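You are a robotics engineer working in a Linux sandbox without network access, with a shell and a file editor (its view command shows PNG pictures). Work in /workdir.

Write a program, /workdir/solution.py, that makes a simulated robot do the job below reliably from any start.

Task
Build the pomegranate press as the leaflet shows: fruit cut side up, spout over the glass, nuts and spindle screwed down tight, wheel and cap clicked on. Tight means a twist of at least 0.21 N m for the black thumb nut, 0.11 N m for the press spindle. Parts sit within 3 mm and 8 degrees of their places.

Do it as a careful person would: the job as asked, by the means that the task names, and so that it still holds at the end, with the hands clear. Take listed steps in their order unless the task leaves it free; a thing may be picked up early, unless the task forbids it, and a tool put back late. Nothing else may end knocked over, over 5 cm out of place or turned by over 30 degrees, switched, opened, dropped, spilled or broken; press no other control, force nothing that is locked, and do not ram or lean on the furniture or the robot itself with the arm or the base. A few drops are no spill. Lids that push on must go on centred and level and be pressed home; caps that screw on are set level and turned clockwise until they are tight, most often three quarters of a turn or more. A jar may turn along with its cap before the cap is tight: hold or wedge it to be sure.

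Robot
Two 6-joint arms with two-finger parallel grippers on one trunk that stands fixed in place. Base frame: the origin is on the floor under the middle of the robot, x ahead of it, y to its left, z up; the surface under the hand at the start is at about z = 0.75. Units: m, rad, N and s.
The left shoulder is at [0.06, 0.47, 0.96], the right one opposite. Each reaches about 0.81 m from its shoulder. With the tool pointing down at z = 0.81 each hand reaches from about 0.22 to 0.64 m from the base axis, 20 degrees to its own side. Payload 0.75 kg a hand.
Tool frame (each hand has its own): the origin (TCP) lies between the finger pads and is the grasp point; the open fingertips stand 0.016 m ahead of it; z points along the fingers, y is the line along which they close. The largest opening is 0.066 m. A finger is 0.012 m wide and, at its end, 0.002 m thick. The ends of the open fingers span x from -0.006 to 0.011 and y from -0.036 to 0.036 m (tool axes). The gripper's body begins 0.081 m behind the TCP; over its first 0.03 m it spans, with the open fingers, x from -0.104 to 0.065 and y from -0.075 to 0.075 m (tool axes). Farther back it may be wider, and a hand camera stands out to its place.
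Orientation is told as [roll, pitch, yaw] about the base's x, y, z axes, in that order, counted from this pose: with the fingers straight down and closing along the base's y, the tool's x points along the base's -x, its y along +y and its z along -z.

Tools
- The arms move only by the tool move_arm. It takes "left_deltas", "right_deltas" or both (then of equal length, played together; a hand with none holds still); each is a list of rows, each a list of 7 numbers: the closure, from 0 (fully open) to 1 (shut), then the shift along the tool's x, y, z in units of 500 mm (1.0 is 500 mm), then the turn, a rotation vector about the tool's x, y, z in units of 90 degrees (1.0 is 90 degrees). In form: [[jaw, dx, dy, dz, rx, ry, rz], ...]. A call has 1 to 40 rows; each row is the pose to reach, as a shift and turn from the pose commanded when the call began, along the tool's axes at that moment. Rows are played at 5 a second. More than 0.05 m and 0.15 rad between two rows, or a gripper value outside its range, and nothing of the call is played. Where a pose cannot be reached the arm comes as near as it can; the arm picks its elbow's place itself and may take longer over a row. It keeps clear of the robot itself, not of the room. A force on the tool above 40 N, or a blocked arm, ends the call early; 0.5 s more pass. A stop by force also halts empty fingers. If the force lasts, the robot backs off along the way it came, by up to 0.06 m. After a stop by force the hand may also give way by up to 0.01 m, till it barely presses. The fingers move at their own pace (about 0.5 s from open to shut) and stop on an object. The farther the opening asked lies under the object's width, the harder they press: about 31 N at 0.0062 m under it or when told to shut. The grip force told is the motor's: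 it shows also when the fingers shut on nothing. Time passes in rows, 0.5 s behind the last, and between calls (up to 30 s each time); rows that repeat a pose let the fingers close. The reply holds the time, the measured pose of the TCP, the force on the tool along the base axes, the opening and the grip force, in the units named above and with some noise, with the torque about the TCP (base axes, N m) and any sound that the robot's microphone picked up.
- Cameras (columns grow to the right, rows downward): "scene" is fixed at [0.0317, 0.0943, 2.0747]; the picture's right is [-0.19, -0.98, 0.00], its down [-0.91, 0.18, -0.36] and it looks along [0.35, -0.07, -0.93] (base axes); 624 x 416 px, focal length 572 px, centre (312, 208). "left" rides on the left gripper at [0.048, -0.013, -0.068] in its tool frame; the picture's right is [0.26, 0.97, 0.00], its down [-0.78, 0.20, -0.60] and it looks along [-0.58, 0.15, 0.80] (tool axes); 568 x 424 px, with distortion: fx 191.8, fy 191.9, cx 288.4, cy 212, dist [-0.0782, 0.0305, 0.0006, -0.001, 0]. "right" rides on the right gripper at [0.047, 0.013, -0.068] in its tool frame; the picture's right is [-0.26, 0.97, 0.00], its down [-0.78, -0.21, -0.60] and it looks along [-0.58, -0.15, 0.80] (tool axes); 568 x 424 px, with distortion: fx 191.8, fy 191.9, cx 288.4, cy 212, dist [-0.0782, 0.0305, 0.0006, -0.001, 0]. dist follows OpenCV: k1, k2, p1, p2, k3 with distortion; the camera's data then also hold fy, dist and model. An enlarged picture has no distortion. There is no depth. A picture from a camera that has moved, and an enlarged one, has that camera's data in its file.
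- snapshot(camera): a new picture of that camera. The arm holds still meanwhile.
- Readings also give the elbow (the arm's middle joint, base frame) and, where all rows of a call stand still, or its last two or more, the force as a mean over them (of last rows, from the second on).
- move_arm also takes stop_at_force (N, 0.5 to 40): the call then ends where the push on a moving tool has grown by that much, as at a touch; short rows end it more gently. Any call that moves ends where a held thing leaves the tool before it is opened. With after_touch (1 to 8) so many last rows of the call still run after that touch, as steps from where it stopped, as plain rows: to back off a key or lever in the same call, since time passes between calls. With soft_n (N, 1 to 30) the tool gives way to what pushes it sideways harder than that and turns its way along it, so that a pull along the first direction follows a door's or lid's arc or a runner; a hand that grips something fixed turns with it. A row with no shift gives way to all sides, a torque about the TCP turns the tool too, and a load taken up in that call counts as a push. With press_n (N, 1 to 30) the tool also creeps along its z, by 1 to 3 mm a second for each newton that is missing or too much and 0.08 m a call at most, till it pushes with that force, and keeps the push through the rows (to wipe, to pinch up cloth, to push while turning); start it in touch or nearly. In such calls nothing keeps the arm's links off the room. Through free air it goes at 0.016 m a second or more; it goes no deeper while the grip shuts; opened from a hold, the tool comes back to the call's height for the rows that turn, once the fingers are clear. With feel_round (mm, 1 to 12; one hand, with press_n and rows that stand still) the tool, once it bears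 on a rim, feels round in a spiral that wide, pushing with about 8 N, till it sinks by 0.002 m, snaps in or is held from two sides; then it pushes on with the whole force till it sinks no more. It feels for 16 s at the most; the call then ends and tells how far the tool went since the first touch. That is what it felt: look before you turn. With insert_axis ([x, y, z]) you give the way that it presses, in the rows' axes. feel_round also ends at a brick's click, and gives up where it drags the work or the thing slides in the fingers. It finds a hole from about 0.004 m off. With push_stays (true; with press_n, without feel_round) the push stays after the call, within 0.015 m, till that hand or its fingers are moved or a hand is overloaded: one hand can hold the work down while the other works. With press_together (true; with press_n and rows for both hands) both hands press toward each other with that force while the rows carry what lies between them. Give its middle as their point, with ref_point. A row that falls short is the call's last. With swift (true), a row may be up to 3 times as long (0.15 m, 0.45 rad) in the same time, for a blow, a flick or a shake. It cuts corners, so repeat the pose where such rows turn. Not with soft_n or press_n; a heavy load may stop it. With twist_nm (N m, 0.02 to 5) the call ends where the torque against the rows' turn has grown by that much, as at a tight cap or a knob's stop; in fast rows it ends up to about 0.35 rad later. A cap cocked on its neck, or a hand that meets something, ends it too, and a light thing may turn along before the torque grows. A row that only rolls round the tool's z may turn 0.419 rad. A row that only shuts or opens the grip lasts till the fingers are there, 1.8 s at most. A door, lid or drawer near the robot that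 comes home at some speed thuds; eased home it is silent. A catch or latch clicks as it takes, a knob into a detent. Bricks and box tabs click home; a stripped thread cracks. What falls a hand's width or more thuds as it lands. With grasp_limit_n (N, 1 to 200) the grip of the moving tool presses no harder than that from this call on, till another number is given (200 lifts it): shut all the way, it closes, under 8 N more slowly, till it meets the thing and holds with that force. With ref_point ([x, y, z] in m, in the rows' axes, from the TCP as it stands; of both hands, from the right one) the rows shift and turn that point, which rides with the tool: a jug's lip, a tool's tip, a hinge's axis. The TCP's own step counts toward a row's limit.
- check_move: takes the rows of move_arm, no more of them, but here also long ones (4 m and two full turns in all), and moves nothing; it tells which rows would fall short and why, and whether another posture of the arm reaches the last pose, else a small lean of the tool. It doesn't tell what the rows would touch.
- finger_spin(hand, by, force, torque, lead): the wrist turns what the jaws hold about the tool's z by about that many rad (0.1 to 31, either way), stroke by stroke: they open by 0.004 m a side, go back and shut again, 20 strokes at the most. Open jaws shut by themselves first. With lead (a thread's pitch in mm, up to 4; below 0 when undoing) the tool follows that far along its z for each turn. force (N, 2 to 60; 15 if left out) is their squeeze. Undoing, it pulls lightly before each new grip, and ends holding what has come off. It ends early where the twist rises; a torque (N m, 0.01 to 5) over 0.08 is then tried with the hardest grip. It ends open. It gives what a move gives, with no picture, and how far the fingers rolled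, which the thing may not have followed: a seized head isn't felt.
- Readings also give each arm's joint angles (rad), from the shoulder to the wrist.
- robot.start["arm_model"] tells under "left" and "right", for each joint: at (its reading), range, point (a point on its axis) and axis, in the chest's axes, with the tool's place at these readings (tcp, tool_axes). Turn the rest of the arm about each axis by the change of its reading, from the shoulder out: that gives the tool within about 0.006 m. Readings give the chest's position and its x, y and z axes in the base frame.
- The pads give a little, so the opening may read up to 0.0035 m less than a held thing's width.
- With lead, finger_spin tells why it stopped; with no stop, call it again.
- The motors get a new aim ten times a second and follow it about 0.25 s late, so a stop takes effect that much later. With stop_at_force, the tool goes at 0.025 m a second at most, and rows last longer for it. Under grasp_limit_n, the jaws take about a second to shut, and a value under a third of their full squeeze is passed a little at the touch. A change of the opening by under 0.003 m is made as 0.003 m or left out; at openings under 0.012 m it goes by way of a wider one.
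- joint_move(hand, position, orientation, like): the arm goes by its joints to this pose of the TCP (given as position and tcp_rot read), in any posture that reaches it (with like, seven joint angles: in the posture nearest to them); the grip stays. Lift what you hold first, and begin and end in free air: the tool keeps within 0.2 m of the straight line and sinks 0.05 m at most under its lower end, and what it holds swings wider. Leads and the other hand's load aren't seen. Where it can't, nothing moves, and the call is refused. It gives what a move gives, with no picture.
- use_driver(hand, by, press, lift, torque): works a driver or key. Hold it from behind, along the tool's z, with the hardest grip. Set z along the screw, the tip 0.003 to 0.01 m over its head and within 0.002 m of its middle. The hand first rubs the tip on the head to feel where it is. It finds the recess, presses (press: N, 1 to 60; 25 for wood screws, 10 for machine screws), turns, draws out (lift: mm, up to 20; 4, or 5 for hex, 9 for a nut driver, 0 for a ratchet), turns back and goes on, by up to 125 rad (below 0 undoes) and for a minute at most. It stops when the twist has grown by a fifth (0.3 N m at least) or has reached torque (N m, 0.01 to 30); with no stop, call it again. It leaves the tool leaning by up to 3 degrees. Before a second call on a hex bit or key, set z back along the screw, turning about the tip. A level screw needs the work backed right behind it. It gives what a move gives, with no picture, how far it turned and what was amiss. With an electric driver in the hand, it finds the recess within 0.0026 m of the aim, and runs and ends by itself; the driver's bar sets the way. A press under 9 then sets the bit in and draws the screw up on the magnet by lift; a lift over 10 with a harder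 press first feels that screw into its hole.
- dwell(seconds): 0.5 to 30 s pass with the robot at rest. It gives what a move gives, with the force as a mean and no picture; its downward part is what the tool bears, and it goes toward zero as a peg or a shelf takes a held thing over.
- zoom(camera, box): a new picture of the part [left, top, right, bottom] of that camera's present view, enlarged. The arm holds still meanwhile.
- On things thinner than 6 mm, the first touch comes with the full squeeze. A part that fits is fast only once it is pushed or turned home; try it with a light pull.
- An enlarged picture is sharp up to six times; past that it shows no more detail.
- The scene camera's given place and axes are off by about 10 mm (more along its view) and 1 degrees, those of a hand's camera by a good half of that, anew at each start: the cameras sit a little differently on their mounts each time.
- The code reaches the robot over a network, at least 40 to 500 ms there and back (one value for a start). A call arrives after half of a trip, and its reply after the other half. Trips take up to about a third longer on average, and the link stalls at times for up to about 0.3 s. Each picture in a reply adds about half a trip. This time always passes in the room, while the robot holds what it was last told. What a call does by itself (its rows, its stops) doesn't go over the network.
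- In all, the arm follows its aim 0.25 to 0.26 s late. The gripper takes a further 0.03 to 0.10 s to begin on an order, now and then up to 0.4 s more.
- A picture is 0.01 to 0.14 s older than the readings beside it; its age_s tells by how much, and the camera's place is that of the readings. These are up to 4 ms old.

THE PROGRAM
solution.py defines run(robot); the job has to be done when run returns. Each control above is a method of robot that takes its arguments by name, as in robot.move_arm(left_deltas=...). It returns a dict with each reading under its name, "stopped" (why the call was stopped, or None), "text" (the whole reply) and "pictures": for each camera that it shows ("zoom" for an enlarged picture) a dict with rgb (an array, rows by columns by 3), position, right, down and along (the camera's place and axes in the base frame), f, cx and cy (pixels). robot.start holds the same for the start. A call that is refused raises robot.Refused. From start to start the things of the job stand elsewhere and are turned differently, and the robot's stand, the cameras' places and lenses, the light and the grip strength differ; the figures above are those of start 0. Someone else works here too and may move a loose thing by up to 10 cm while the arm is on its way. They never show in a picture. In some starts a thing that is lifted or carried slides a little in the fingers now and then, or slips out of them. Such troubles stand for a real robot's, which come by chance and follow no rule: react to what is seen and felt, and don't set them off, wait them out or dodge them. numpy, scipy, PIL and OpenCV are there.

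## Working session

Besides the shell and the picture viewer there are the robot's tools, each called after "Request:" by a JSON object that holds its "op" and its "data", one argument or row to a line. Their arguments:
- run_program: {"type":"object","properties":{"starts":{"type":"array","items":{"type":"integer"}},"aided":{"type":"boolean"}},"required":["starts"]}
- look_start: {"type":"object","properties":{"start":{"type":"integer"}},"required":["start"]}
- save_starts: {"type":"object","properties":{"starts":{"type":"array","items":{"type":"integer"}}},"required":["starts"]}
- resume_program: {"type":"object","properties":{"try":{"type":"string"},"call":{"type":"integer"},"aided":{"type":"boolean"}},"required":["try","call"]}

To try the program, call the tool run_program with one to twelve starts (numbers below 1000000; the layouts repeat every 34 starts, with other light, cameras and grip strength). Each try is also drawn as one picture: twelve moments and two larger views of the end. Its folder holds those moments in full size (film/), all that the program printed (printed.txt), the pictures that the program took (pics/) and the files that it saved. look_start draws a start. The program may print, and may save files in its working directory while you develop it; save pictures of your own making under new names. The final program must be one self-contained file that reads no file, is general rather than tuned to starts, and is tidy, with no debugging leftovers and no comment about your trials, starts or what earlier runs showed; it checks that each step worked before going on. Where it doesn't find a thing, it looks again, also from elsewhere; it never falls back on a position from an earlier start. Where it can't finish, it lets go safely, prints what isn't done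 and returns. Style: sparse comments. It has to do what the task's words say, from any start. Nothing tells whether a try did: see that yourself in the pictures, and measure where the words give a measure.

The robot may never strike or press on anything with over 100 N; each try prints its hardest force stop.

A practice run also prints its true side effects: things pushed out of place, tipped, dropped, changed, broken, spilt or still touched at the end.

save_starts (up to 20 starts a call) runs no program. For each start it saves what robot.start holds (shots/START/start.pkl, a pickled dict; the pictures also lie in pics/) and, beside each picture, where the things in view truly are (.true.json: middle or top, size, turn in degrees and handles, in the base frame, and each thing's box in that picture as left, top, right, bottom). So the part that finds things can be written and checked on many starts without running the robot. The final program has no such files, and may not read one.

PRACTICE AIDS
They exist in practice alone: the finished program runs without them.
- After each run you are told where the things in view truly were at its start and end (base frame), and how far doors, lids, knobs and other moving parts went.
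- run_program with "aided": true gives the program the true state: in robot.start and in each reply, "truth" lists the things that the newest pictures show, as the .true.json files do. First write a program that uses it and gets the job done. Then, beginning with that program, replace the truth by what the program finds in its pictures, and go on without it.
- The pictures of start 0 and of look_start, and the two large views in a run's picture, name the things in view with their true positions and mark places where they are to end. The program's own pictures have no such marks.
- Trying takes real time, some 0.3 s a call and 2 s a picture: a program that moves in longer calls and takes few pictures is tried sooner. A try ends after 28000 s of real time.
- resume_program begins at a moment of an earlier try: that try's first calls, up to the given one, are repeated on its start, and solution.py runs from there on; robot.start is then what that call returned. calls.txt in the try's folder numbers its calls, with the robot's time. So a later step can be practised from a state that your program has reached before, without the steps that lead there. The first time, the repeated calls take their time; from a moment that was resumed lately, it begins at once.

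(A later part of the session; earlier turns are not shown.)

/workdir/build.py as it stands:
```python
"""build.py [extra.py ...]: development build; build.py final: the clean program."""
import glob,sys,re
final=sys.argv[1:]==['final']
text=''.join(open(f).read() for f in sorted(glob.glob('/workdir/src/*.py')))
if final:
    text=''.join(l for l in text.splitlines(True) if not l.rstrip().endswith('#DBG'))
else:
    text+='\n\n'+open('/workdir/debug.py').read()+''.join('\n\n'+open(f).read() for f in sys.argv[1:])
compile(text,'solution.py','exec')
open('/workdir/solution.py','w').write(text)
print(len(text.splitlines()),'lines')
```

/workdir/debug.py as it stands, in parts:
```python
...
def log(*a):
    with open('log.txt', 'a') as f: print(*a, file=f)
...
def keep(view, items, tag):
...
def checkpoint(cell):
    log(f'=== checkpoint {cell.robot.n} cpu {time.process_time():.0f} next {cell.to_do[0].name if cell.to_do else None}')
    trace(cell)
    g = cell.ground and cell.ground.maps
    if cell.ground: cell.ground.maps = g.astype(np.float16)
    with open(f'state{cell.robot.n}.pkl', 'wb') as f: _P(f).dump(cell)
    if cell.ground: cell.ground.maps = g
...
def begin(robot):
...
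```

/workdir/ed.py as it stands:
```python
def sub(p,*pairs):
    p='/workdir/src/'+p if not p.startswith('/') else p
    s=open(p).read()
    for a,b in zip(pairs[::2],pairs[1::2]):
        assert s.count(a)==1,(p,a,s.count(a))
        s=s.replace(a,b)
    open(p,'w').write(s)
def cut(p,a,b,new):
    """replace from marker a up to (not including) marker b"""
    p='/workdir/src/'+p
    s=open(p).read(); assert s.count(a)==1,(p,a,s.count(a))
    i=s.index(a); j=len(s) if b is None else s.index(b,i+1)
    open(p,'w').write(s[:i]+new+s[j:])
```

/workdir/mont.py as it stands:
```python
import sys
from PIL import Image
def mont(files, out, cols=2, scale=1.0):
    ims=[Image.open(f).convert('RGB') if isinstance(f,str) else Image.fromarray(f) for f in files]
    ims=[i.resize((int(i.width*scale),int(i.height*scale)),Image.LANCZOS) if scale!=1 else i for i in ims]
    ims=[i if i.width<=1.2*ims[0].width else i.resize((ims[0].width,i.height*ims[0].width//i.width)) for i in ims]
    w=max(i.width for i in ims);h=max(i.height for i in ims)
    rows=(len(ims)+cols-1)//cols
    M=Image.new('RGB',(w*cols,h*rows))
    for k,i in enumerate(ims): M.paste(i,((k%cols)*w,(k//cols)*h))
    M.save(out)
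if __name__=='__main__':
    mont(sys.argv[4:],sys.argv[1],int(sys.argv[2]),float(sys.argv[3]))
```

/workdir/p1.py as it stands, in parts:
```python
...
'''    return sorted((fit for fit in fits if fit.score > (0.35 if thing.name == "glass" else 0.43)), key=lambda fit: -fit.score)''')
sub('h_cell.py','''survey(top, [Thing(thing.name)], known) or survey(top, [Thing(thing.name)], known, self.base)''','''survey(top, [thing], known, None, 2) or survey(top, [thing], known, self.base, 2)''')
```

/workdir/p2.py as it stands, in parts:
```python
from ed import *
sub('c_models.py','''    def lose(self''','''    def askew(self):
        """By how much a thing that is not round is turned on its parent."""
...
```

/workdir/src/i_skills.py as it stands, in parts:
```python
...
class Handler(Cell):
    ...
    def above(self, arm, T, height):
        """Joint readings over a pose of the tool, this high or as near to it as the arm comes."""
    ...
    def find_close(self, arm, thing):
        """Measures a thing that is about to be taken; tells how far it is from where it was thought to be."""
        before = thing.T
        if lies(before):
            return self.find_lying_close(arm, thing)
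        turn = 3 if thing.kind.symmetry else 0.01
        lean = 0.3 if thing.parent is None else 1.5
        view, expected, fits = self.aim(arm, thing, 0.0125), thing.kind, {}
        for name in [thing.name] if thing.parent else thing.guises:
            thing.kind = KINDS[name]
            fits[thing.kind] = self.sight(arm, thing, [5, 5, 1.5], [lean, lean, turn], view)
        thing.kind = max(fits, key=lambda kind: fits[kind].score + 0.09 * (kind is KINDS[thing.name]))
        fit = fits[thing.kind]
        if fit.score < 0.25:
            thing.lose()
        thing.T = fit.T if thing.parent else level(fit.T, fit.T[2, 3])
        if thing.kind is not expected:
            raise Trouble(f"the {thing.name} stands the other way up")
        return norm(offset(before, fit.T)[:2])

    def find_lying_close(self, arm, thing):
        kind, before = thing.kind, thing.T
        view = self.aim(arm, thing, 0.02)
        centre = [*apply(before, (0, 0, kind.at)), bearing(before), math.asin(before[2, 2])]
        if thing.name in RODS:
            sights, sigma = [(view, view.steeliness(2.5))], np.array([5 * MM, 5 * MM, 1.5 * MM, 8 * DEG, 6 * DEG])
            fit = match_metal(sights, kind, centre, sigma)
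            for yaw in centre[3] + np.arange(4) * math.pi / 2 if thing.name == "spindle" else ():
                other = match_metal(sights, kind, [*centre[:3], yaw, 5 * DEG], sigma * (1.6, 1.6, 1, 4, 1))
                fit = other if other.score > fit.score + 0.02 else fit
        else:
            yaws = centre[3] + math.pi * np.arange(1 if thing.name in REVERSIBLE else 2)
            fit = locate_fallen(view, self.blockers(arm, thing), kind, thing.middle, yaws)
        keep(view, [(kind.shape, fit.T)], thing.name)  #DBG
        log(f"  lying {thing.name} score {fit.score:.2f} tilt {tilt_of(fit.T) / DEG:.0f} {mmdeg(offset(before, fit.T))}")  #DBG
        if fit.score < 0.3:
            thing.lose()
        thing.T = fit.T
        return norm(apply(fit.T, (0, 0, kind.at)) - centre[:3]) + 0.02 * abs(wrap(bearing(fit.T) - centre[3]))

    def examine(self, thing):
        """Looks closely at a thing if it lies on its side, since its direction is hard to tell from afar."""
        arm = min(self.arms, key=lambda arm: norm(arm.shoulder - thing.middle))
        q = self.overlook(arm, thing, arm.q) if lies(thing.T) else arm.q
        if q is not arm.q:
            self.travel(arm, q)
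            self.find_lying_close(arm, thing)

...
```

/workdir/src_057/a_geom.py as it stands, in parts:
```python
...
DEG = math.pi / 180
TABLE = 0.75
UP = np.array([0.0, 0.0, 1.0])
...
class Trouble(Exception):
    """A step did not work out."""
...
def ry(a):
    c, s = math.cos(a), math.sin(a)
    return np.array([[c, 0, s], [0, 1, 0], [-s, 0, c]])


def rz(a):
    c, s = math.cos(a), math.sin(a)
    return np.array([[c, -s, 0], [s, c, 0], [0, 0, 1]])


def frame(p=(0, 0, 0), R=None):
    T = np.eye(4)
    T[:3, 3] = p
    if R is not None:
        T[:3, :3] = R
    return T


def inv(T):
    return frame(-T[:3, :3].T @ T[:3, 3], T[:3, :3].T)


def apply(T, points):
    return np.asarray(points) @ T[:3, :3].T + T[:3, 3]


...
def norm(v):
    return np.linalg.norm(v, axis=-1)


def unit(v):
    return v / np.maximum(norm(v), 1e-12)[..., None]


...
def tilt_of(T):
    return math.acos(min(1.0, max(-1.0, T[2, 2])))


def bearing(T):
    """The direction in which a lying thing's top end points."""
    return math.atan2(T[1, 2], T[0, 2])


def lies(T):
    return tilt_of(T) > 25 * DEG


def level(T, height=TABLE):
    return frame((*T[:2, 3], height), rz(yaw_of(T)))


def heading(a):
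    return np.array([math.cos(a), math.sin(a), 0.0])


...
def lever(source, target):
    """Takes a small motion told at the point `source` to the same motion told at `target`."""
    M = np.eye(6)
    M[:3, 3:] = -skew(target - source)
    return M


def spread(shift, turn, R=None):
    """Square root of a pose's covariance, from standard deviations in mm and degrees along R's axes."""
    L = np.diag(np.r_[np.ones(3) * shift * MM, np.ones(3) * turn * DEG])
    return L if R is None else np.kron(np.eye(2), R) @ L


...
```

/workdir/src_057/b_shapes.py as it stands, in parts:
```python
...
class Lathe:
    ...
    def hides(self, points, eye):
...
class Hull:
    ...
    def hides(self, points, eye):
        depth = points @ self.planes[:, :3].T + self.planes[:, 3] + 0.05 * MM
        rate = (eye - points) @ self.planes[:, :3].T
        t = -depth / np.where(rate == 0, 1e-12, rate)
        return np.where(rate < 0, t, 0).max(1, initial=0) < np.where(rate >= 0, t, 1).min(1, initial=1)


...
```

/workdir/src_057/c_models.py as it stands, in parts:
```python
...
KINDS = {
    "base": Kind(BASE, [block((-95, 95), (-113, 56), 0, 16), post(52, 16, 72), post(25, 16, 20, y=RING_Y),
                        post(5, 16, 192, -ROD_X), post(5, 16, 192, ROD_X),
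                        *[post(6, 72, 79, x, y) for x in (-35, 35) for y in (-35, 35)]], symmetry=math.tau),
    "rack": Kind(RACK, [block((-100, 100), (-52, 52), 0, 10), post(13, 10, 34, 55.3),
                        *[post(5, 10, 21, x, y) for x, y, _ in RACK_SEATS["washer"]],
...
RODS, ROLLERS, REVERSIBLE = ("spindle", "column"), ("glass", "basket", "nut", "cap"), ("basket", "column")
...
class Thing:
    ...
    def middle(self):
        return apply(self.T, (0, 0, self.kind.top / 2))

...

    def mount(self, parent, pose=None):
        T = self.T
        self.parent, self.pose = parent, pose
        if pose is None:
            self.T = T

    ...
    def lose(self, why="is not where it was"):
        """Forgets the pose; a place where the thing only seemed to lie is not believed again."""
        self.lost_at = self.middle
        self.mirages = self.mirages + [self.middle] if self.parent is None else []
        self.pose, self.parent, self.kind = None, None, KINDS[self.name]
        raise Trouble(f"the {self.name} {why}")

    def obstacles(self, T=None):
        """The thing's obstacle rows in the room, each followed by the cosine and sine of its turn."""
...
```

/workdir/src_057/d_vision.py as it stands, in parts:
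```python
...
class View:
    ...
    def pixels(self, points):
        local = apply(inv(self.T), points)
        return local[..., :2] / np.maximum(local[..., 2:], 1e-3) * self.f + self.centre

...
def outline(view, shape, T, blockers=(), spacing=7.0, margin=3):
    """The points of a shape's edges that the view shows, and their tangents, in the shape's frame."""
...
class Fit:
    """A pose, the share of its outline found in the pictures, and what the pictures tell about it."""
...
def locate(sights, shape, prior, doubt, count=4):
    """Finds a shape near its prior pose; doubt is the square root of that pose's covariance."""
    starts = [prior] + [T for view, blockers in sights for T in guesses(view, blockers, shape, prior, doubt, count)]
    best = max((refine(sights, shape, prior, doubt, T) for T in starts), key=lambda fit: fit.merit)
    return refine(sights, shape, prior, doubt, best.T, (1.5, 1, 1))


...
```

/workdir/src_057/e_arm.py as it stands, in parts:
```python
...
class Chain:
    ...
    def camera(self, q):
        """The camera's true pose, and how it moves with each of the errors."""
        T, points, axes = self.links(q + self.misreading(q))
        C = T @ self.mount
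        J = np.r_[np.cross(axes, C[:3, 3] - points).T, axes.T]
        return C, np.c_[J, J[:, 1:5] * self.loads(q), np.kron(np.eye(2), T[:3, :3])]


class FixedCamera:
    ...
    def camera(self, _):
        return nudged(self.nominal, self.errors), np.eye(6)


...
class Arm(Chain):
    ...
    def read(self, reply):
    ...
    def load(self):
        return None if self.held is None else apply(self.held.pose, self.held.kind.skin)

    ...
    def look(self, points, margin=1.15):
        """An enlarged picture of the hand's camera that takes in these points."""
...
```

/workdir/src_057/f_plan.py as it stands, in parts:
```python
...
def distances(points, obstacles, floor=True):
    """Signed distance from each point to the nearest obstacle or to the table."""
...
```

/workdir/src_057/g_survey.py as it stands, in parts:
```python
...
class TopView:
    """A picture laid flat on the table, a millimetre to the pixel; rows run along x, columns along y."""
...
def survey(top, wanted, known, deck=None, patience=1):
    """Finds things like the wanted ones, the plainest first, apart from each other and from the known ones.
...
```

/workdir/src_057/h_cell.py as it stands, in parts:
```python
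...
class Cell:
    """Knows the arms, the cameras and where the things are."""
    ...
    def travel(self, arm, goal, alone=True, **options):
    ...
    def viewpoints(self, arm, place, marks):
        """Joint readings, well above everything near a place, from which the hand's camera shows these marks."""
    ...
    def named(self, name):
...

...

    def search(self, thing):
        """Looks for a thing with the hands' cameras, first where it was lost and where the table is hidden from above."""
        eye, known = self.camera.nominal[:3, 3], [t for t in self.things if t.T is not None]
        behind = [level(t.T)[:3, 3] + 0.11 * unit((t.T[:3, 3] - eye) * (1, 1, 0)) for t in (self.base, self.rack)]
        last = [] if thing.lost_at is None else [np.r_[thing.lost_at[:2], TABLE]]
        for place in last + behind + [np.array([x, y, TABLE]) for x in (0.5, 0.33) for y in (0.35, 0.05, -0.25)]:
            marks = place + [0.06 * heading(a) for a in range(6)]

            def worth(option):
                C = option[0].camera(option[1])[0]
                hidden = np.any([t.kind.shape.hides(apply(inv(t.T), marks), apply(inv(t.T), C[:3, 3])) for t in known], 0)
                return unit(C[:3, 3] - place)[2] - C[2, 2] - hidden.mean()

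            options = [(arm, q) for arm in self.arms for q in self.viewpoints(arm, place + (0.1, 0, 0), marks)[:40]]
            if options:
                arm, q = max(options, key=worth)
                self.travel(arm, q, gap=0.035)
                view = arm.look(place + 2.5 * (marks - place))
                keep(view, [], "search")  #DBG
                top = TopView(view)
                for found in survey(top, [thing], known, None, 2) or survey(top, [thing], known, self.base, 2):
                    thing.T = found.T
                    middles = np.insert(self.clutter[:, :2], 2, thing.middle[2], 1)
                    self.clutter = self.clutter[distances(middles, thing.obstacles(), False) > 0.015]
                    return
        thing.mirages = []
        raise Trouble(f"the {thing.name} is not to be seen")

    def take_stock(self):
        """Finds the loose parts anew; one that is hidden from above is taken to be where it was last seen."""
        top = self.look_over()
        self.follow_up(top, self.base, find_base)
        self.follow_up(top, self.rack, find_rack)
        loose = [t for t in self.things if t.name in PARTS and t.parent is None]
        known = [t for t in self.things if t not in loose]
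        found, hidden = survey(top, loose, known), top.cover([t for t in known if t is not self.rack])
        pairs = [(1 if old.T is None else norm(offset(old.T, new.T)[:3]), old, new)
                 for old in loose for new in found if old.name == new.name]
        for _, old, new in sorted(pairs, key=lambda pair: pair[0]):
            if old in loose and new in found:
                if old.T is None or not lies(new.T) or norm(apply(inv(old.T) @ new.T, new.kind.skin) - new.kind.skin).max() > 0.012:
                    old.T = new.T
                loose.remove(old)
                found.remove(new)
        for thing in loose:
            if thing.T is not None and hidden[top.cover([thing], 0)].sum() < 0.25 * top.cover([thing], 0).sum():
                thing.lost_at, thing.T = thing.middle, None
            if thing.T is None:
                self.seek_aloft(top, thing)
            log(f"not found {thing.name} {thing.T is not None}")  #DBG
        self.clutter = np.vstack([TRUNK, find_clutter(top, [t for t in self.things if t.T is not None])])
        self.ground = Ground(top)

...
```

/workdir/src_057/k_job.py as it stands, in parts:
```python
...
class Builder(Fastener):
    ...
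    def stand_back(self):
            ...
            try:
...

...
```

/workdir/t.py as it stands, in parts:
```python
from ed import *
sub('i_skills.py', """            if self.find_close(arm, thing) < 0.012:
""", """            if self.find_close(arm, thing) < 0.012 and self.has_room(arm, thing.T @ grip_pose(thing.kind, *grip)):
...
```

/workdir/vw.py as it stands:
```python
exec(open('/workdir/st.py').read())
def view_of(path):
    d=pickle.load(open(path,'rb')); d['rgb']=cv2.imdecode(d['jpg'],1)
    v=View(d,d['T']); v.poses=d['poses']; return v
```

View /workdir/v/m.png

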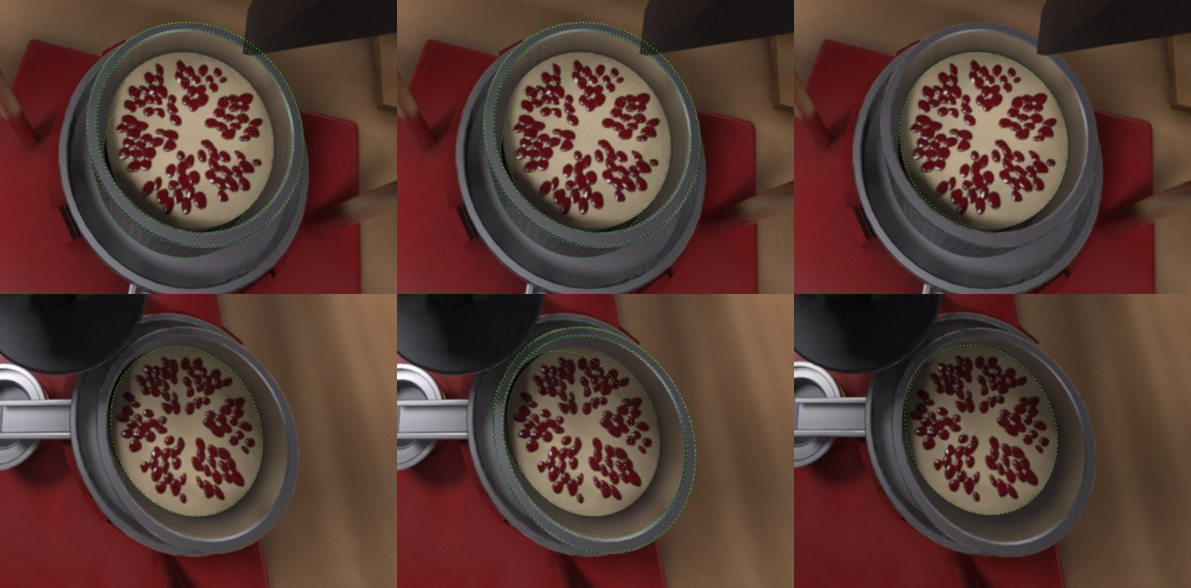

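```bash
cd /workdir && sed -n '/^class Fit/,/^def match_metal/p' src/d_vision.py; grep -n "def lies" -A3 src/*.py; grep -n "def lying" -A5 src/*.py;  grep -n "def locate_fallen" -A16 src/*.py
```

```text
class Fit:
    """A pose, the share of its outline found in the pictures, and what the pictures tell about it."""

    def __init__(self, T, score=0.0, count=0, info=np.zeros((6, 6)), pull=np.zeros(6), surprise=0.0):
        self.T, self.score, self.count, self.info, self.pull, self.surprise = T, score, count, info, pull, surprise

    @property
    def merit(self):
        return self.score - 0.002 * self.surprise


def refine(sights, shape, prior, doubt, T, widths=(4, 3, 2, 2, 1.3, 1, 1)):
    """Pulls a shape's pose onto the edges in the sights, which are pairs of a view and what may block it."""
    u = np.linalg.lstsq(doubt, offset(prior, T), rcond=1e-6)[0]
    for k, width in enumerate(widths):
        T = nudged(prior, doubt @ u)
        if k % 4 == 0:
            outlines = [outline(view, shape, T, blockers) for view, blockers in sights]
        info, pull, supports = np.zeros((6, 6)), np.zeros(6), []
        for (view, _), (points, tangents) in zip(sights, outlines):
            if len(points) < 8:
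                continue
            outer = apply(T, points)
            pixels, normals, gain = view.linearise(outer, tangents @ T[:3, :3].T)
            gap, support = view.nearest_edges(pixels, normals, width)
            J = np.c_[gain, np.cross(outer - T[:3, 3], gain)]
            weight = support / max(1.0, support.sum() / 40) / (0.7 * width) ** 2
            info += J.T @ (J * weight[:, None])
            pull += J.T @ (gap * weight)
            supports.append(support)
        if not supports:
            return Fit(T)
        step = np.linalg.solve(doubt.T @ info @ doubt + np.eye(len(u)), doubt.T @ pull - u)
        u = u + step
    supports = np.concatenate(supports)
    return Fit(nudged(prior, doubt @ u), supports.mean(), len(supports), info, pull - info @ doubt @ step, u @ u)


def guesses(view, blockers, shape, prior, doubt, count):
    """Slides the outline over the picture, for a spread of poses, and returns the poses that match best."""
    points, tangents = outline(view, shape, prior, blockers, 10)
    if len(points) < 8:
        return []
    outer = apply(prior, points)
    base = view.pixels(outer)
    flow = np.stack([view.pixels(apply(nudged(prior, d * 0.01), points)) - base for d in doubt.T], -1) * 100
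    slide = flow.mean(0)
    warp = (flow - slide).reshape(-1, flow.shape[2])
    _, sizes, modes = np.linalg.svd(warp / math.sqrt(len(points)), full_matrices=False)
    reach = 3 * norm(slide).max()
    shrink = int(np.clip(max(reach / 25, sizes[0] / 2), 2, 4))
    span = int(min(reach, 260) / shrink) + 2
    maps = [cv2.copyMakeBorder(m, *[2 * span] * 4, cv2.BORDER_CONSTANT, value=0.1) for m in view.edge_maps(shrink)]
    counts = np.minimum((2.2 * sizes[:3] / (1.3 * shrink)).astype(int), (6, 2, 1)[:len(sizes)])
    grid = np.stack(np.mgrid[-span:span + 1, -span:span + 1][::-1], -1) * shrink
    steer = slide.T @ np.linalg.inv(slide @ slide.T + np.eye(2))
    found = []
    for index in itertools.product(*[range(-n, n + 1) for n in counts]):
        u = (np.array(index) * 2.2 / (counts + 0.5)) @ modes[:len(counts)]
        u = u - steer @ (slide @ u)
        T = nudged(prior, doubt @ u)
        pixels, normals, _ = view.linearise(apply(T, points), tangents @ T[:3, :3].T)
        pixels = np.clip(pixels, -shrink * (span - 1), view.size + shrink * (span - 3))
        bins = np.round(np.arctan2(normals[:, 1], normals[:, 0]) / math.pi * 12).astype(int) % 12
        total = np.zeros(grid.shape[:2], np.float32)
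        for (x, y), b in zip(np.round((pixels + 0.5) / shrink - 0.5).astype(int) + span, bins):
            total += maps[b][y:y + 2 * span + 1, x:x + 2 * span + 1]
        trials = u + grid @ steer.T
        total = total / len(points) - 0.002 * (trials ** 2).sum(-1)
        peaks = np.argwhere(total == maximum_filter(total, 5))
        for y, x in peaks[np.argsort(-total[tuple(peaks.T)])[:count]]:
            found.append((total[y, x], nudged(prior, doubt @ trials[y, x])))
    return [T for _, T in sorted(found, key=lambda item: -item[0])[:count]]


def locate(sights, shape, prior, doubt, count=4):
    """Finds a shape near its prior pose; doubt is the square root of that pose's covariance."""
    starts = [prior] + [T for view, blockers in sights for T in guesses(view, blockers, shape, prior, doubt, count)]
    best = max((refine(sights, shape, prior, doubt, T) for T in starts), key=lambda fit: fit.merit)
    return refine(sights, shape, prior, doubt, best.T, (1.5, 1, 1))


def locate_in_depth(sights, shape, prior, doubt, steps):
    """Like locate, from starts that lie so many mm nearer to the camera."""
    nearer = unit(sights[0][0].eye - prior[:3, 3])
    return max((locate(sights, shape, shifted(prior, d * MM * nearer), doubt) for d in steps), key=lambda fit: fit.score)


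def locate_widely(view, blockers, shape, prior, doubt, levels=2):
    """Like locate, but also tries what is found in coarser pictures."""
    fits = [locate([(view, blockers)], shape, prior, doubt, 8)]
    if levels:
        rough = locate_widely(view.halved(), blockers, shape, prior, doubt, levels - 1).T
        starts = [rough] + guesses(view, blockers, shape, rough, doubt / 4, 4)
        fits += [refine([(view, blockers)], shape, prior, doubt, T) for T in starts]
    return max(fits, key=lambda fit: fit.merit)


def lying(point, yaw, slope, kind):
    """The pose of a long thing whose grip is at the point, its top end toward yaw and raised by the slope."""
    return frame(point, rz(yaw) @ ry(math.pi / 2 - slope)) @ frame((0, 0, -kind.at))


def locate_fallen(view, blockers, kind, point, yaws):
    """Finds a round thing that lies on its side near a point, its top end toward one of these yaws."""
    middle, fits = np.r_[point[:2], TABLE + kind.radius], []
    for yaw in yaws:
        T = lying(middle, yaw, 0, kind) @ frame((0, 0, kind.at - kind.top / 2))
        fits.append(locate([(view, blockers)], kind.shape, T, lever(middle, T[:3, 3]) @ spread([5, 5, 1.5], [0.2, 0.2, 8])))
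    return max(fits, key=lambda fit: fit.score)


def match_metal(sights, kind, centre, sigma, rounds=9):
src/a_geom.py:106:def lies(T):
src/a_geom.py-107-    return tilt_of(T) > 25 * DEG
src/a_geom.py-108-
src/a_geom.py-109-
src/d_vision.py:211:def lying(point, yaw, slope, kind):
src/d_vision.py-212-    """The pose of a long thing whose grip is at the point, its top end toward yaw and raised by the slope."""
src/d_vision.py-213-    return frame(point, rz(yaw) @ ry(math.pi / 2 - slope)) @ frame((0, 0, -kind.at))
src/d_vision.py-214-
src/d_vision.py-215-
src/d_vision.py-216-def locate_fallen(view, blockers, kind, point, yaws):
src/d_vision.py:216:def locate_fallen(view, blockers, kind, point, yaws):
src/d_vision.py-217-    """Finds a round thing that lies on its side near a point, its top end toward one of these yaws."""
src/d_vision.py-218-    middle, fits = np.r_[point[:2], TABLE + kind.radius], []
src/d_vision.py-219-    for yaw in yaws:
src/d_vision.py-220-        T = lying(middle, yaw, 0, kind) @ frame((0, 0, kind.at - kind.top / 2))
src/d_vision.py-221-        fits.append(locate([(view, blockers)], kind.shape, T, lever(middle, T[:3, 3]) @ spread([5, 5, 1.5], [0.2, 0.2, 8])))
src/d_vision.py-222-    return max(fits, key=lambda fit: fit.score)
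src/d_vision.py-223-
src/d_vision.py-224-
src/d_vision.py-225-def match_metal(sights, kind, centre, sigma, rounds=9):
src/d_vision.py-226-    """Lays a turned metal thing's silhouette on images of steeliness. Its place is: grip point, yaw and slope."""
src/d_vision.py-227-    inner, outer = [], []
src/d_vision.py-228-    for *_, radius, _, low, high in kind.room:
src/d_vision.py-229-        for z in np.arange(low + MM, high, 2 * MM):
src/d_vision.py-230-            inner += [(z, u * (radius - 2 * MM)) for u in np.linspace(-1, 1, int(radius / MM / 2.5) + 1)]
src/d_vision.py-231-            outer += [(z, side * (radius + 1.5 * MM)) for side in (-1, 1)]
src/d_vision.py-232-        outer += [(z, side * (radius - 4 * MM)) for z in (low - 2.5 * MM, high + 2.5 * MM) for side in (-1, 1)] * 2
```

```bash
cd /workdir && cat > t_askew.py <<'E'
exec(open('/workdir/vw.py').read())
run='057_start147'; c=load(run,362); t=c.named('strainer')[0]; print('lost at',t.lost_at*1e3)
known=[(x.kind.shape,x.T) for x in c.things if x.T is not None]
def sphere(n):
    k=np.arange(n)+0.5
    return [rz(2.4*i)@ry(math.acos(1-2*i/n)) for i in k]
for f in sys.argv[1:]:
    v=view_of(f'runs/{run}/k/{f}_search.pkl'); print(v.eye*1e3,v.f,v.size)
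    for name in ('strainer','plate','fruit'):
        kind=KINDS[name]; t0=time.time(); fits=[]
        for z in (0.82,):
            mid=np.r_[t.lost_at[:2],z]
            for R in sphere(50):
                T=frame(mid,R)@frame((0,0,-kind.top/2))
                doubt=lever(mid,T[:3,3])@spread([18,18,18],[10,10,0.01],R)
                fits.append(locate([(v,())],kind.shape,T,doubt,2))
        fits.sort(key=lambda f:-f.score)
        print(name,time.time()-t0)
        for x in fits[:5]: print('  ',round(x.score,2),x.count,apply(x.T,(0,0,kind.top/2))*1e3,round(tilt_of(x.T)/DEG),round(bearing(x.T)/DEG))
        if name=='strainer':
            img=v.rgb.copy()
            for u in np.round(v.pixels(apply(fits[0].T,outline(v,kind.shape,fits[0].T,(),3)[0]))).astype(int): img[u[1],u[0]]=(0,255,0)
            cv2.imwrite('v/a.png',img[::-1,::-1,::-1])
E
export OMP_NUM_THREADS=1 OPENBLAS_NUM_THREADS=1; python t_askew.py 050
```

```text
lost at [314.5 -40.3 841. ]
[ 335.9   13.7 1131.5] 484.2 [568 421]
strainer 2.019878625869751
   0.67 47 [268.4 -23.5 754.7] 78 -180
   0.67 48 [268.3 -23.8 753.5] 79 -180
   0.61 73 [303.6 -40.4 822.7] 117 3
   0.6 72 [303.6 -40.4 822.8] 117 3
   0.59 74 [303.6 -40.5 822.3] 117 2
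plate 2.912652015686035
   0.64 64 [278.2 -27.2 781.2] 102 0
   0.46 83 [287.8 -32.  819.8] 98 1
   0.45 79 [ 310.6 -102.3  817.2] 113 90
   0.42 58 [307.3 -36.2 805.3] 155 70
   0.42 59 [298.7 -40.3 819.8] 135 -143
fruit 1.8428699970245361
   0.82 40 [285.3   3.3 821.7] 78 -180
   0.64 25 [312.  -85.5 847. ] 69 -90
   0.63 25 [309.8 -90.5 835. ] 68 -90
   0.6 23 [291.9 -82.  814.7] 82 -175
   0.6 23 [303.9 -44.4 779.8] 138 148
```

View /workdir/v/a.png

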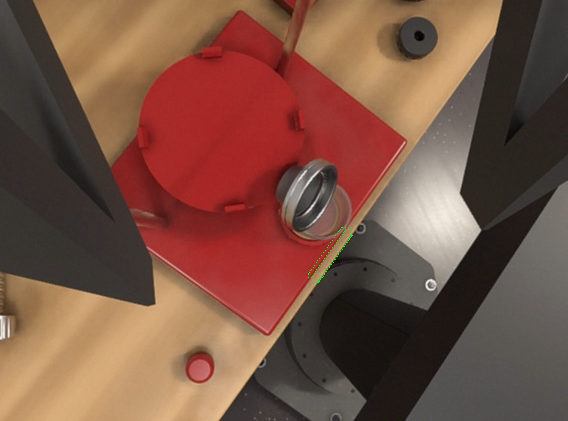

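```bash
cd /workdir && cp -r src src_058 && python - <<'E'
from ed import *
sub('d_vision.py', '''def match_metal(''', '''def locate_tumbled(sights, kind, points):
    """Finds a thing at any slant near one of these points; the score is that of the view which bears it out the least."""
    def near(sight, T, shift, turn):
        doubt = lever(apply(T, kind.top / 2 * UP), T[:3, 3]) @ spread(shift, [turn, turn, turn * bool(kind.symmetry)], T[:3, :3])
        return locate([sight], kind.shape, T, doubt, 2)

    attitudes, found = [rz(2.4 * k) @ ry(math.acos(1 - k / 25)) for k in range(51)], []
    for sight in sights:
        fits = [near(sight, frame(point, R) @ frame(-kind.top / 2 * UP), 18, 10) for point in points for R in attitudes]
        for fit in sorted(fits, key=lambda fit: -fit.score ** 2 * fit.count)[:8]:
            checks = [fit]
            for other, shift in zip(sights * 2, (8, 8, 4, 2, 2, 2)):
                checks.append(near(other, checks[-1].T, shift, shift))
            found.append(Fit(checks[-1].T, min(check.score for check in checks[-3:]), checks[-1].count))
    return sorted(found, key=lambda fit: -fit.score)


def match_metal(''')
cut('h_cell.py', '    def search(self, thing):', '    def take_stock(self):', '''    def look_down(self, place, marks, earlier=()):
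        """A picture of marks round a place by a hand's camera, from another side than the earlier ones, or None."""
        known = [t for t in self.things if t.T is not None]
        core = place + [0.06 * heading(a) for a in range(6)]

        def worth(option):
            C = option[0].camera(option[1])[0]
            hidden = np.any([t.kind.shape.hides(apply(inv(t.T), core), apply(inv(t.T), C[:3, 3])) for t in known], 0)
            apart = min([0.2] + [norm(C[:3, 3] - view.eye) for view in earlier])
            return unit(C[:3, 3] - place)[2] - C[2, 2] - hidden.mean() + 6 * apart

        options = [(arm, q) for arm in self.arms for q in self.viewpoints(arm, np.r_[place[0] + 0.1, place[1], TABLE], core)[:40]]
        if not options:
            return None
        arm, q = max(options, key=worth)
        self.travel(arm, q, gap=0.035)
        view = arm.look(place + marks)
        keep(view, [], "search")  #DBG
        return view

    def found_at(self, thing, T):
        thing.T = T
        middles = np.insert(self.clutter[:, :2], 2, thing.middle[2], 1)
        self.clutter = self.clutter[distances(middles, thing.obstacles(), False) > 0.015]

    def search(self, thing):
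        """Looks for a thing with the hands' cameras, first where it was lost and where the table is hidden from above."""
        eye, known = self.camera.nominal[:3, 3], [t for t in self.things if t.T is not None]
        behind = [level(t.T)[:3, 3] + 0.11 * unit((t.T[:3, 3] - eye) * (1, 1, 0)) for t in (self.base, self.rack)]
        last = [] if thing.lost_at is None else [np.r_[thing.lost_at[:2], TABLE]]
        for place in last + behind + [np.array([x, y, TABLE]) for x in (0.5, 0.33) for y in (0.35, 0.05, -0.25)]:
            view = self.look_down(place, [0.15 * heading(a) for a in range(6)])
            if view is not None:
                top = TopView(view)
                for found in survey(top, [thing], known, None, 2) or survey(top, [thing], known, self.base, 2):
                    return self.found_at(thing, found.T)
        thing.mirages = []
        if not (thing.dropped and self.seek_tumbled(thing)):
            raise Trouble(f"the {thing.name} is not to be seen")

    def seek_tumbled(self, thing):
        """Looks from three sides whether a thing has come to rest at a slant below where it fell."""
        fall = thing.lost_at - np.arange(0, 0.4, 0.005)[:, None] * UP
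        place = fall[np.argmax(distances(fall, self.obstacles()) < 0.015)]
        views, blockers = [], [(t.kind.shape, t.T) for t in self.things if t.T is not None]
        while len(views) < 3 and None not in views:
            views.append(self.look_down(place, [0.07 * heading(a) for a in range(6)], views))
        if None not in views:
            for fit in locate_tumbled([(view, blockers) for view in views], thing.kind, [place])[:1]:
                log(f"  tumbled {thing.name} {fit.score:.2f} {fit.count} {apply(fit.T, thing.kind.top / 2 * UP) * 1e3} tilt {tilt_of(fit.T) / DEG:.0f} to {bearing(fit.T) / DEG:.0f}")  #DBG
                if fit.score > 0.42:
                    self.found_at(thing, fit.T)
        return thing.T is not None

''')
sub('c_models.py', '''    def mount(self, parent, pose=None):''', '''    @property
    def tumbled(self):
        """Whether a fall has left it at an odd slant, rather than standing, or lying on the table."""
        lying_flat = self.name in RODS + ROLLERS and abs(self.T[2, 2]) < 0.35 and self.middle[2] < TABLE + self.kind.radius + 0.01
        return self.dropped and self.parent is None and tilt_of(self.T) > 6 * DEG and not lying_flat

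    def mount(self, parent, pose=None):''')
sub('i_skills.py', '''        before = thing.T
        if lies(before):
            return self.find_lying_close(arm, thing)
''', '''        before = thing.T
        if thing.tumbled:
            return self.find_tumbled_close(arm, thing)
        if lies(before):
            return self.find_lying_close(arm, thing)
''', '''    def find_lying_close(self, arm, thing):''', '''    def find_tumbled_close(self, arm, thing):
        before, fit = thing.middle, self.sight(arm, thing, [3, 3, 3], [4, 4, 4 if thing.kind.symmetry else 0.01])
        if fit.score < 0.35:
            thing.lose()
        thing.T = fit.T
        return norm(thing.middle - before)

    def find_lying_close(self, arm, thing):''', '''            self.travel(arm, q)
            self.find_lying_close(arm, thing)''', '''            self.travel(arm, q)
            self.find_close(arm, thing)''')
E
grep -n "def spread" -A6 src/a_geom.py; cat m_turn.py
```

```text
129:def spread(shift, turn, R=None):
130-    """Square root of a pose's covariance, from standard deviations in mm and degrees along R's axes."""
131-    L = np.diag(np.r_[np.ones(3) * shift * MM, np.ones(3) * turn * DEG])
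132-    return L if R is None else np.kron(np.eye(2), R) @ L
133-
134-
135-def root(covariance):
def attempt(c, f, *a):
    try:
        f(*a); return True
    except (Trouble, c.robot.Refused) as e:
        log('TROUBLE', e); return False
def run(robot):
    c = begin(robot)
    def right(thing):
        for _ in range(4):
            def go():
                c.let_go(); c.take_stock(); c.account_for([thing])
                c.turn_over(thing); c.let_go()
            ok = attempt(c, go); checkpoint(c)
            if ok: break
    try:
        right(c.named('strainer')[0])
        for name in ('fruit', 'nut', 'cap', 'glass', 'wheel'):
            thing = c.named(name)[0]; u = 'upturned ' + name
            c.let_go(); c.take_stock(); show(c, 'TRUTH', 'strainer', 'half', 'nut', 'cap', 'glass', 'wheel')
            KINDS[name], KINDS[u] = KINDS[u], KINDS[name]; thing.dropped = True
            ok = attempt(c, c.turn_over, thing); attempt(c, c.let_go)
            KINDS[name], KINDS[u] = KINDS[u], KINDS[name]
            attempt(c, thing.lose); thing.mirages = []; checkpoint(c)
            if ok: right(thing)
        c.stand_back()
    except Exception as e:
        log('ENDED', [f.name for f in traceback.extract_tb(e.__traceback__)][1:], repr(e), traceback.extract_tb(e.__traceback__)[-1].lineno)
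```

```bash
cd /workdir && cat > m_tumble.py <<'E'
def attempt(c, f, *a):
    try:
        f(*a); return True
    except (Trouble, c.robot.Refused) as e:
        log('TROUBLE', e); return False
def run(robot):
    c = begin(robot)
    def quick(s, thing):
        if not s.seek_tumbled(thing): raise Trouble('not seen')
    Cell.search = quick
    try:
        for _ in range(3):
            if c.to_do[0].name == 'strainer':
                ok = attempt(c, c.step); checkpoint(c)
                if c.named('strainer')[0].T is None: break
        c.stand_back()
    except Exception as e:
        log('ENDED', [f.name for f in traceback.extract_tb(e.__traceback__)][1:], repr(e), traceback.extract_tb(e.__traceback__)[-1].lineno)
E
echo "057_start147 305" > resume.txt; python build.py m_tumble.py
```

```text
3087 lines
```

Request:
{"op": "resume_program", "data": {
  "try": "057_start147",
  "call": 305
}}

```text
start 147: the program ran to its end; ended at 652 s after 67 calls; force stops 0; side effects: none; picture: runs/059_start147/film.png
truly, at the start (base frame, m): red press base middle [0.514, -0.007, 0.846], turned -87.0 degrees; small juice glass middle [0.432, 0.23, 0.771], turned -12.0 degrees; small steel strainer middle [0.357, 0.12, 0.761], turned 138.0 degrees; steel juice pan middle [0.594, 0.222, 0.76], turned -52.0 degrees; white drain disc middle [0.346, 0.368, 0.754], turned 115.0 degrees; pomegranate half middle [0.308, 0.27, 0.763], turned -84.0 degrees; perforated press basket middle [0.607, 0.361, 0.775], turned 27.0 degrees; black press plate middle [0.433, 0.349, 0.765], turned -10.0 degrees; red crossbar middle [0.402, -0.25, 0.763], turned -92.0 degrees; press column middle [0.541, -0.164, 0.83], turned -85.0 degrees; brass washer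 middle [0.49, -0.184, 0.77], turned -85.0 degrees; press column middle [0.546, -0.219, 0.83], turned -85.0 degrees; brass washer middle [0.495, -0.244, 0.77], turned -85.0 degrees; black thumb nut middle [0.624, -0.151, 0.758], turned -161.0 degrees; black thumb nut middle [0.309, -0.21, 0.758], turned 7.0 degrees; press spindle middle [0.385, 0.025, 0.762], turned -75.0 degrees
truly, at the end (base frame, m): red press base middle [0.348, -0.041, 0.846], turned -90.0 degrees; small juice glass middle [0.293, -0.042, 0.787], turned -11.0 degrees; small steel strainer middle [0.294, -0.042, 0.806], turned -75.0 degrees; steel juice pan middle [0.594, 0.222, 0.76], turned -52.0 degrees; white drain disc middle [0.346, 0.368, 0.754], turned 115.0 degrees; pomegranate half middle [0.308, 0.27, 0.763], turned -84.0 degrees; perforated press basket middle [0.607, 0.361, 0.775], turned 27.0 degrees; black press plate middle [0.433, 0.349, 0.765], turned -10.0 degrees; red crossbar middle [0.402, -0.25, 0.763], turned -92.0 degrees; press column middle [0.541, -0.164, 0.83], turned -85.0 degrees; brass washer middle [0.49, -0.184, 0.77], turned -85.0 degrees; press column middle [0.546, -0.219, 0.83], turned -85.0 degrees; brass washer middle [0.495, -0.244, 0.77], turned -85.0 degrees; black thumb nut middle [0.624, -0.151, 0.758], turned -161.0 degrees; black thumb nut middle [0.309, -0.21, 0.758], turned 7.0 degrees; press spindle middle [0.434, 0.147, 0.762], turned -55.0 degrees
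```

```bash
cd /workdir; grep -v "^    " runs/059_start147/log.txt | cut -c1-170 | tr '\n' '~' | sed 's/\]~  \[k/] [k/g' | tr '~' '\n' | head -90
```

```text
  [k 1]
  base 0.55 [-1.4 -0.2  0.2  0.   0.  -0.3]
  rack 0.69 [ 0.  -0.   0.8 -0.   0.   0. ]
  in seat strainer base 0.21
not found strainer False
  [k 2] [k 3] [k 4]
  tumbled strainer 0.48 267 [315.2 -39.9 822.1] tilt 62 to -176
  [k 5]
  sight strainer score 0.73 n 684 surprise 0.8 [ 0.6  0.1  2.1 -1.9 -0.1 -0. ]
plan strainer [(2.5, True)]
pick strainer right az 15 tilt 32 1
  [k 6]
  sight strainer score 0.71 n 780 surprise 0.0 [-0.5 -0.2 -0.1  0.1 -0.1  0. ]
settle 0 [-0.1 -0.6  0.  -0.1 -0.2 -0.1]
settle 0 [ 0.1 -0.4 -1.  -0.  -0.1 -0.3]
  vantage 0.81 [ -0. -22.  15.]
  wider 0.44 0.69 n 772 758 [ 0.2 -0.9 -0.7 -0.4  0.9  0.4] [k 7]
  sight strainer score 0.69 n 758 surprise 1.2 [ 3.9 -2.7 -4.7 -0.8 -0.7  0.2] [k 8] [k 9]
  sight press score 0.49 n 1787 surprise 2.0 [-1.2 -1.3  0.5 -0.1  0.1 -0.4] [k 10]
  sight strainer score 0.67 n 786 surprise 0.0 [ 0. -0. -0.  0. -0. -0.]
settle 4 [ 0.  -0.6 -0.1 -0.2 -0.1 -0. ]
  sink [ 0.5  0.1  1.2 -0.  -0.  -0.1]
  sink [ 0.6  0.8  0.8  0.1  0.  -0.1]
settle 1 [-0.4  0.3  0.1  0.   0.  -0.1] [k 11]
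  sight press score 0.65 n 764 surprise 0.5 [-0.2  0.7  0.2  0.1  0.1  0.2] [k 12]
  sight strainer score 0.74 n 914 surprise 0.1 [ 0.1 -0.2 -0.7 -0.   0.  -0. ]
seen strainer [ 0.2  0.1 -0.7] tilt 0.0
  [k 13]
  sight strainer score 0.74 n 914 surprise 4.3 [-0.1  0.1 -0.6  0.   0.1  0. ]
seated strainer -0.7 yaw 0.0 at [  0.3 -83.4  45.8] 
=== checkpoint 369 cpu 47 next pan
```

```bash
cd /workdir && cat > t_askew.py <<'E'
exec(open('/workdir/vw.py').read())
c=load('057_start147',362); t=c.named('strainer')[0]
known=[(x.kind.shape,x.T) for x in c.things if x.T is not None]
fall = t.lost_at - np.arange(0, 0.4, 0.005)[:, None] * UP
place = fall[np.argmax(distances(fall, c.obstacles()) < 0.015)]; print(place*1e3)
V=[view_of(f'runs/059_start147/k/00{k}_search.pkl') for k in (2,3,4)]; print([(v.eye*1e3,v.f) for v in V])
for name in sys.argv[1:]:
    kind=KINDS[name]; t0=time.time()
    fits=locate_tumbled([(v,known) for v in V],kind,[place])
    print(name,round(time.time()-t0))
    for x in fits[:8 if name=='strainer' else 1]: print('  ',round(x.score,2),x.count,apply(x.T,(0,0,kind.top/2))*1e3,round(tilt_of(x.T)/DEG),round(bearing(x.T)/DEG))
E
export OMP_NUM_THREADS=1 OPENBLAS_NUM_THREADS=1; (python t_askew.py strainer plate fruit wheel nut cap > t0.txt & python t_askew.py washer glass disc basket spindle column > t1.txt; wait); cat t0.txt t1.txt; python mont.py v/m.png 3 0.8 runs/059_start147/k/00[2-7]_*.jpg
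```

```text
[314.5 -40.3 826. ]
[(array([ 336.2,   13.8, 1129.8]), 839.9), (array([ 429.6, -180.7, 1128. ]), 782.8), (array([ 361.6,  184. , 1146.6]), 1028.9)]
strainer 44
   0.48 267 [315.2 -39.9 822.1] 62 -176
   0.46 131 [303.9 -43.1 824.2] 117 5
   0.45 245 [314.4 -41.7 819.9] 63 -175
   0.45 252 [314.6 -41.2 820. ] 63 -177
   0.39 134 [296.1 -42.6 829.9] 117 3
   0.39 129 [300.2 -40.6 821.1] 117 7
   0.38 133 [303.2 -45.9 820.1] 118 4
   0.38 133 [296.  -43.2 829.1] 116 3
plate 48
   0.35 143 [320.1 -45.9 818.8] 116 4
fruit 24
   0.42 90 [316.7 -36.  820.2] 64 -175
wheel 36
   0.31 182 [278.2 -19.7 792.3] 76 175
nut 17
   0.39 79 [276.9  -2.5 768.7] 71 179
cap 10
   0.35 56 [326.  -37.7 826.9] 112 5
[314.5 -40.3 826. ]
[(array([ 336.2,   13.8, 1129.8]), 839.9), (array([ 429.6, -180.7, 1128. ]), 782.8), (array([ 361.6,  184. , 1146.6]), 1028.9)]
washer 11
   0.47 47 [309.7 -39.8 829.5] 108 7
glass 48
   0.26 191 [294.3 -28.2 783.9] 103 -1
disc 35
   0.4 159 [312.9 -34.2 844.3] 115 2
basket 60
   0.23 271 [327.6 -49.3 809.1] 66 -176
spindle 24
   0.27 73 [326.8 -38.2 802. ] 78 -170
column 30
   0.46 105 [252.8 -39.  767.2] 82 88
```

View /workdir/v/m.png

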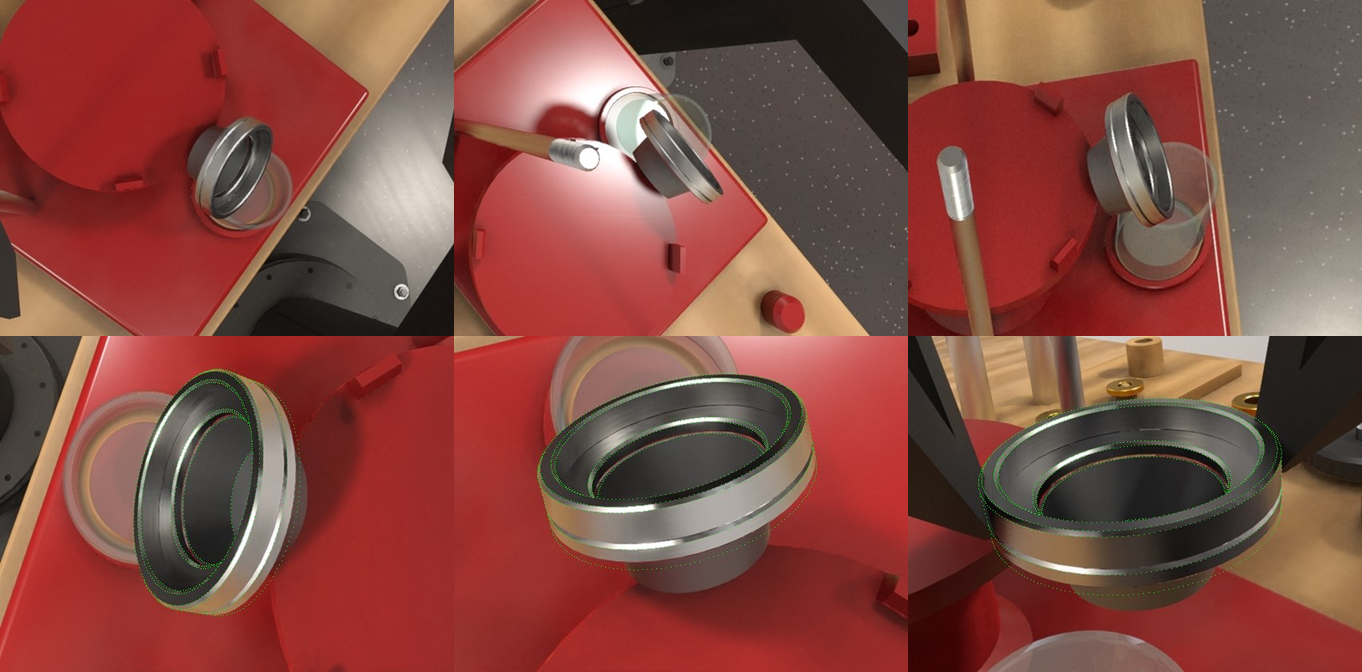

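```bash
cd /workdir && python - <<'E'
from ed import *
cut('d_vision.py', 'def locate_tumbled(', 'def match_metal(', '''def locate_tumbled(sights, kind, point):
    """Poses at any slant near a point that all three sights bear out, those with the most outline found first."""
    def near(sight, T, shift, turn):
        doubt = spread(shift, [turn, turn, turn * bool(kind.symmetry)], T[:3, :3])
        return locate([sight], kind.shape, T, lever(apply(T, kind.top / 2 * UP), T[:3, 3]) @ doubt, 2)

    attitudes, found = [rz(2.4 * k) @ ry(math.acos(1 - k / 25)) for k in range(51)], []
    for sight in sights:
        fits = [near(sight, frame(point, R) @ frame(-kind.top / 2 * UP), 18, 10) for R in attitudes]
        for fit in sorted(fits, key=lambda fit: -fit.score ** 2 * fit.count)[:8]:
            checks = [fit]
            for other, play in zip(sights * 2, (8, 8, 4, 2, 2, 2)):
                checks.append(near(other, checks[-1].T, play, play))
            if all(check.score > 0.4 for check in checks[-3:]):
                found.append((sum(check.score ** 2 * check.count for check in checks[-3:]), checks[-1].T))
    return [T for _, T in sorted(found, key=lambda item: -item[0])]


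''')
cut('h_cell.py', '''        if None not in views:
            for fit in locate_tumbled''', '    def take_stock(self):', '''        for T in () if None in views else locate_tumbled([(view, blockers) for view in views], thing.kind, place):
            log(f"  tumbled {thing.name} {apply(T, thing.kind.top / 2 * UP) * 1e3} tilt {tilt_of(T) / DEG:.0f} to {bearing(T) / DEG:.0f}")  #DBG
            if -0.008 < distances(apply(T, thing.kind.skin), np.vstack([t.obstacles() for t in known])).min() < 0.008:
                self.found_at(thing, T)
                return True
        return False

''')
sub('h_cell.py', '''        fall = thing.lost_at - np.arange(0, 0.4, 0.005)[:, None] * UP
        place = fall[np.argmax(distances(fall, self.obstacles()) < 0.015)]
        views, blockers = [], [(t.kind.shape, t.T) for t in self.things if t.T is not None]
''', '''        known = [t for t in self.things if t.T is not None]
        blockers, supports = [(t.kind.shape, t.T) for t in known], np.vstack([t.obstacles() for t in known])
        fall, views = thing.lost_at - np.arange(0, 0.4, 0.005)[:, None] * UP, []
        place = fall[np.argmax(distances(fall, supports) < 0.015)]
''', '''np.vstack([t.obstacles() for t in known])).min() < 0.008:''', '''supports).min() < 0.008:''')
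sub('i_skills.py', '''        if fit.score < 0.35:
            thing.lose()
        thing.T = fit.T
        return norm(thing.middle - before)''', '''        if fit.score < 0.45:
            thing.lose()
        thing.T = fit.T
        return norm(thing.middle - before)''')
E
cat > t_askew.py <<'E'
exec(open('/workdir/vw.py').read())
c=load('057_start147',362); t=c.named('strainer')[0]
V=[view_of(f'runs/059_start147/k/00{k}_search.pkl') for k in (2,3,4)]
Cell.look_down=lambda s,p,m,e=(): V[len(e)]
for name in sys.argv[1:]:
    t.kind=KINDS[name]; t.T=None
    print(name,c.seek_tumbled(t), t.T is not None and distances(apply(t.T,t.kind.skin),np.vstack([x.obstacles() for x in c.things if x is not t and x.T is not None])).min())
E
export OMP_NUM_THREADS=1 OPENBLAS_NUM_THREADS=1; (python t_askew.py strainer  fruit  > t0.txt & python t_askew.py washer column > t1.txt; wait); cat t0.txt t1.txt; python build.py final; python -m pyflakes solution.py 2>&1 | head; grep -n "DBG\|log(\|keep(\|probe(\|truly(\|open(" solution.py; grep -n "^\s*#" solution.py; awk 'length>140' solution.py | wc -l
```

```text
  tumbled strainer [315.2 -39.9 822.1] tilt 62 to -176
strainer True -0.006157447614262734
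  tumbled strainer [316.5 -36.8 819.1] tilt 64 to -175
  tumbled strainer [316.7 -36.  820.2] tilt 64 to -175
fruit False False
  tumbled strainer [310.3 -37.3 832.9] tilt 107 to 7
  tumbled strainer [309.2 -42.3 826.1] tilt 108 to 7
washer True 0.0063073240678926945
  tumbled strainer [290.8 -28.8 835.4] tilt 101 to 94
  tumbled strainer [293.6  -5.8 846.6] tilt 108 to -94
  tumbled strainer [293.6  -3.7 846.9] tilt 90 to 91
  tumbled strainer [290.6 -13.5 835.3] tilt 94 to 92
  tumbled strainer [288.6 -21.9 827.3] tilt 108 to 96
  tumbled strainer [252.8 -39.  767.2] tilt 82 to 88
column True -0.002423381288014781
2927 lines
python3.13: No module named pyflakes
497:        r, g, b = np.moveaxis(np.log(cv2.GaussianBlur(self.smooth, (0, 0), blur) + 4), 2, 0)
1378:        r, g, b = np.moveaxis(np.log(self.rgb + 4), 2, 0)
23:# ---------------------------------------------------------------- poses
140:# ---------------------------------------------------------------- solids
259:# ---------------------------------------------------------------- the things
468:# ---------------------------------------------------------------- fitting shapes to pictures
738:# ---------------------------------------------------------------- arms
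1010:            # With the elbow nearly straight, its friction reads as a large force on the tool.
1119:# ---------------------------------------------------------------- keeping clear
1227:# ---------------------------------------------------------------- choosing grips
1341:# ---------------------------------------------------------------- finding the things from above
1496:# Rims (radius, height) of each round thing; then its colour and the ring (radii, height) that has this colour.
1657:# ---------------------------------------------------------------- the workplace
1938:# ---------------------------------------------------------------- taking and setting down
2300:# ---------------------------------------------------------------- pulling the base within reach
2493:# ---------------------------------------------------------------- fitting parts into their seats
2671:# ---------------------------------------------------------------- screwing
2735:# ---------------------------------------------------------------- the job
1
```

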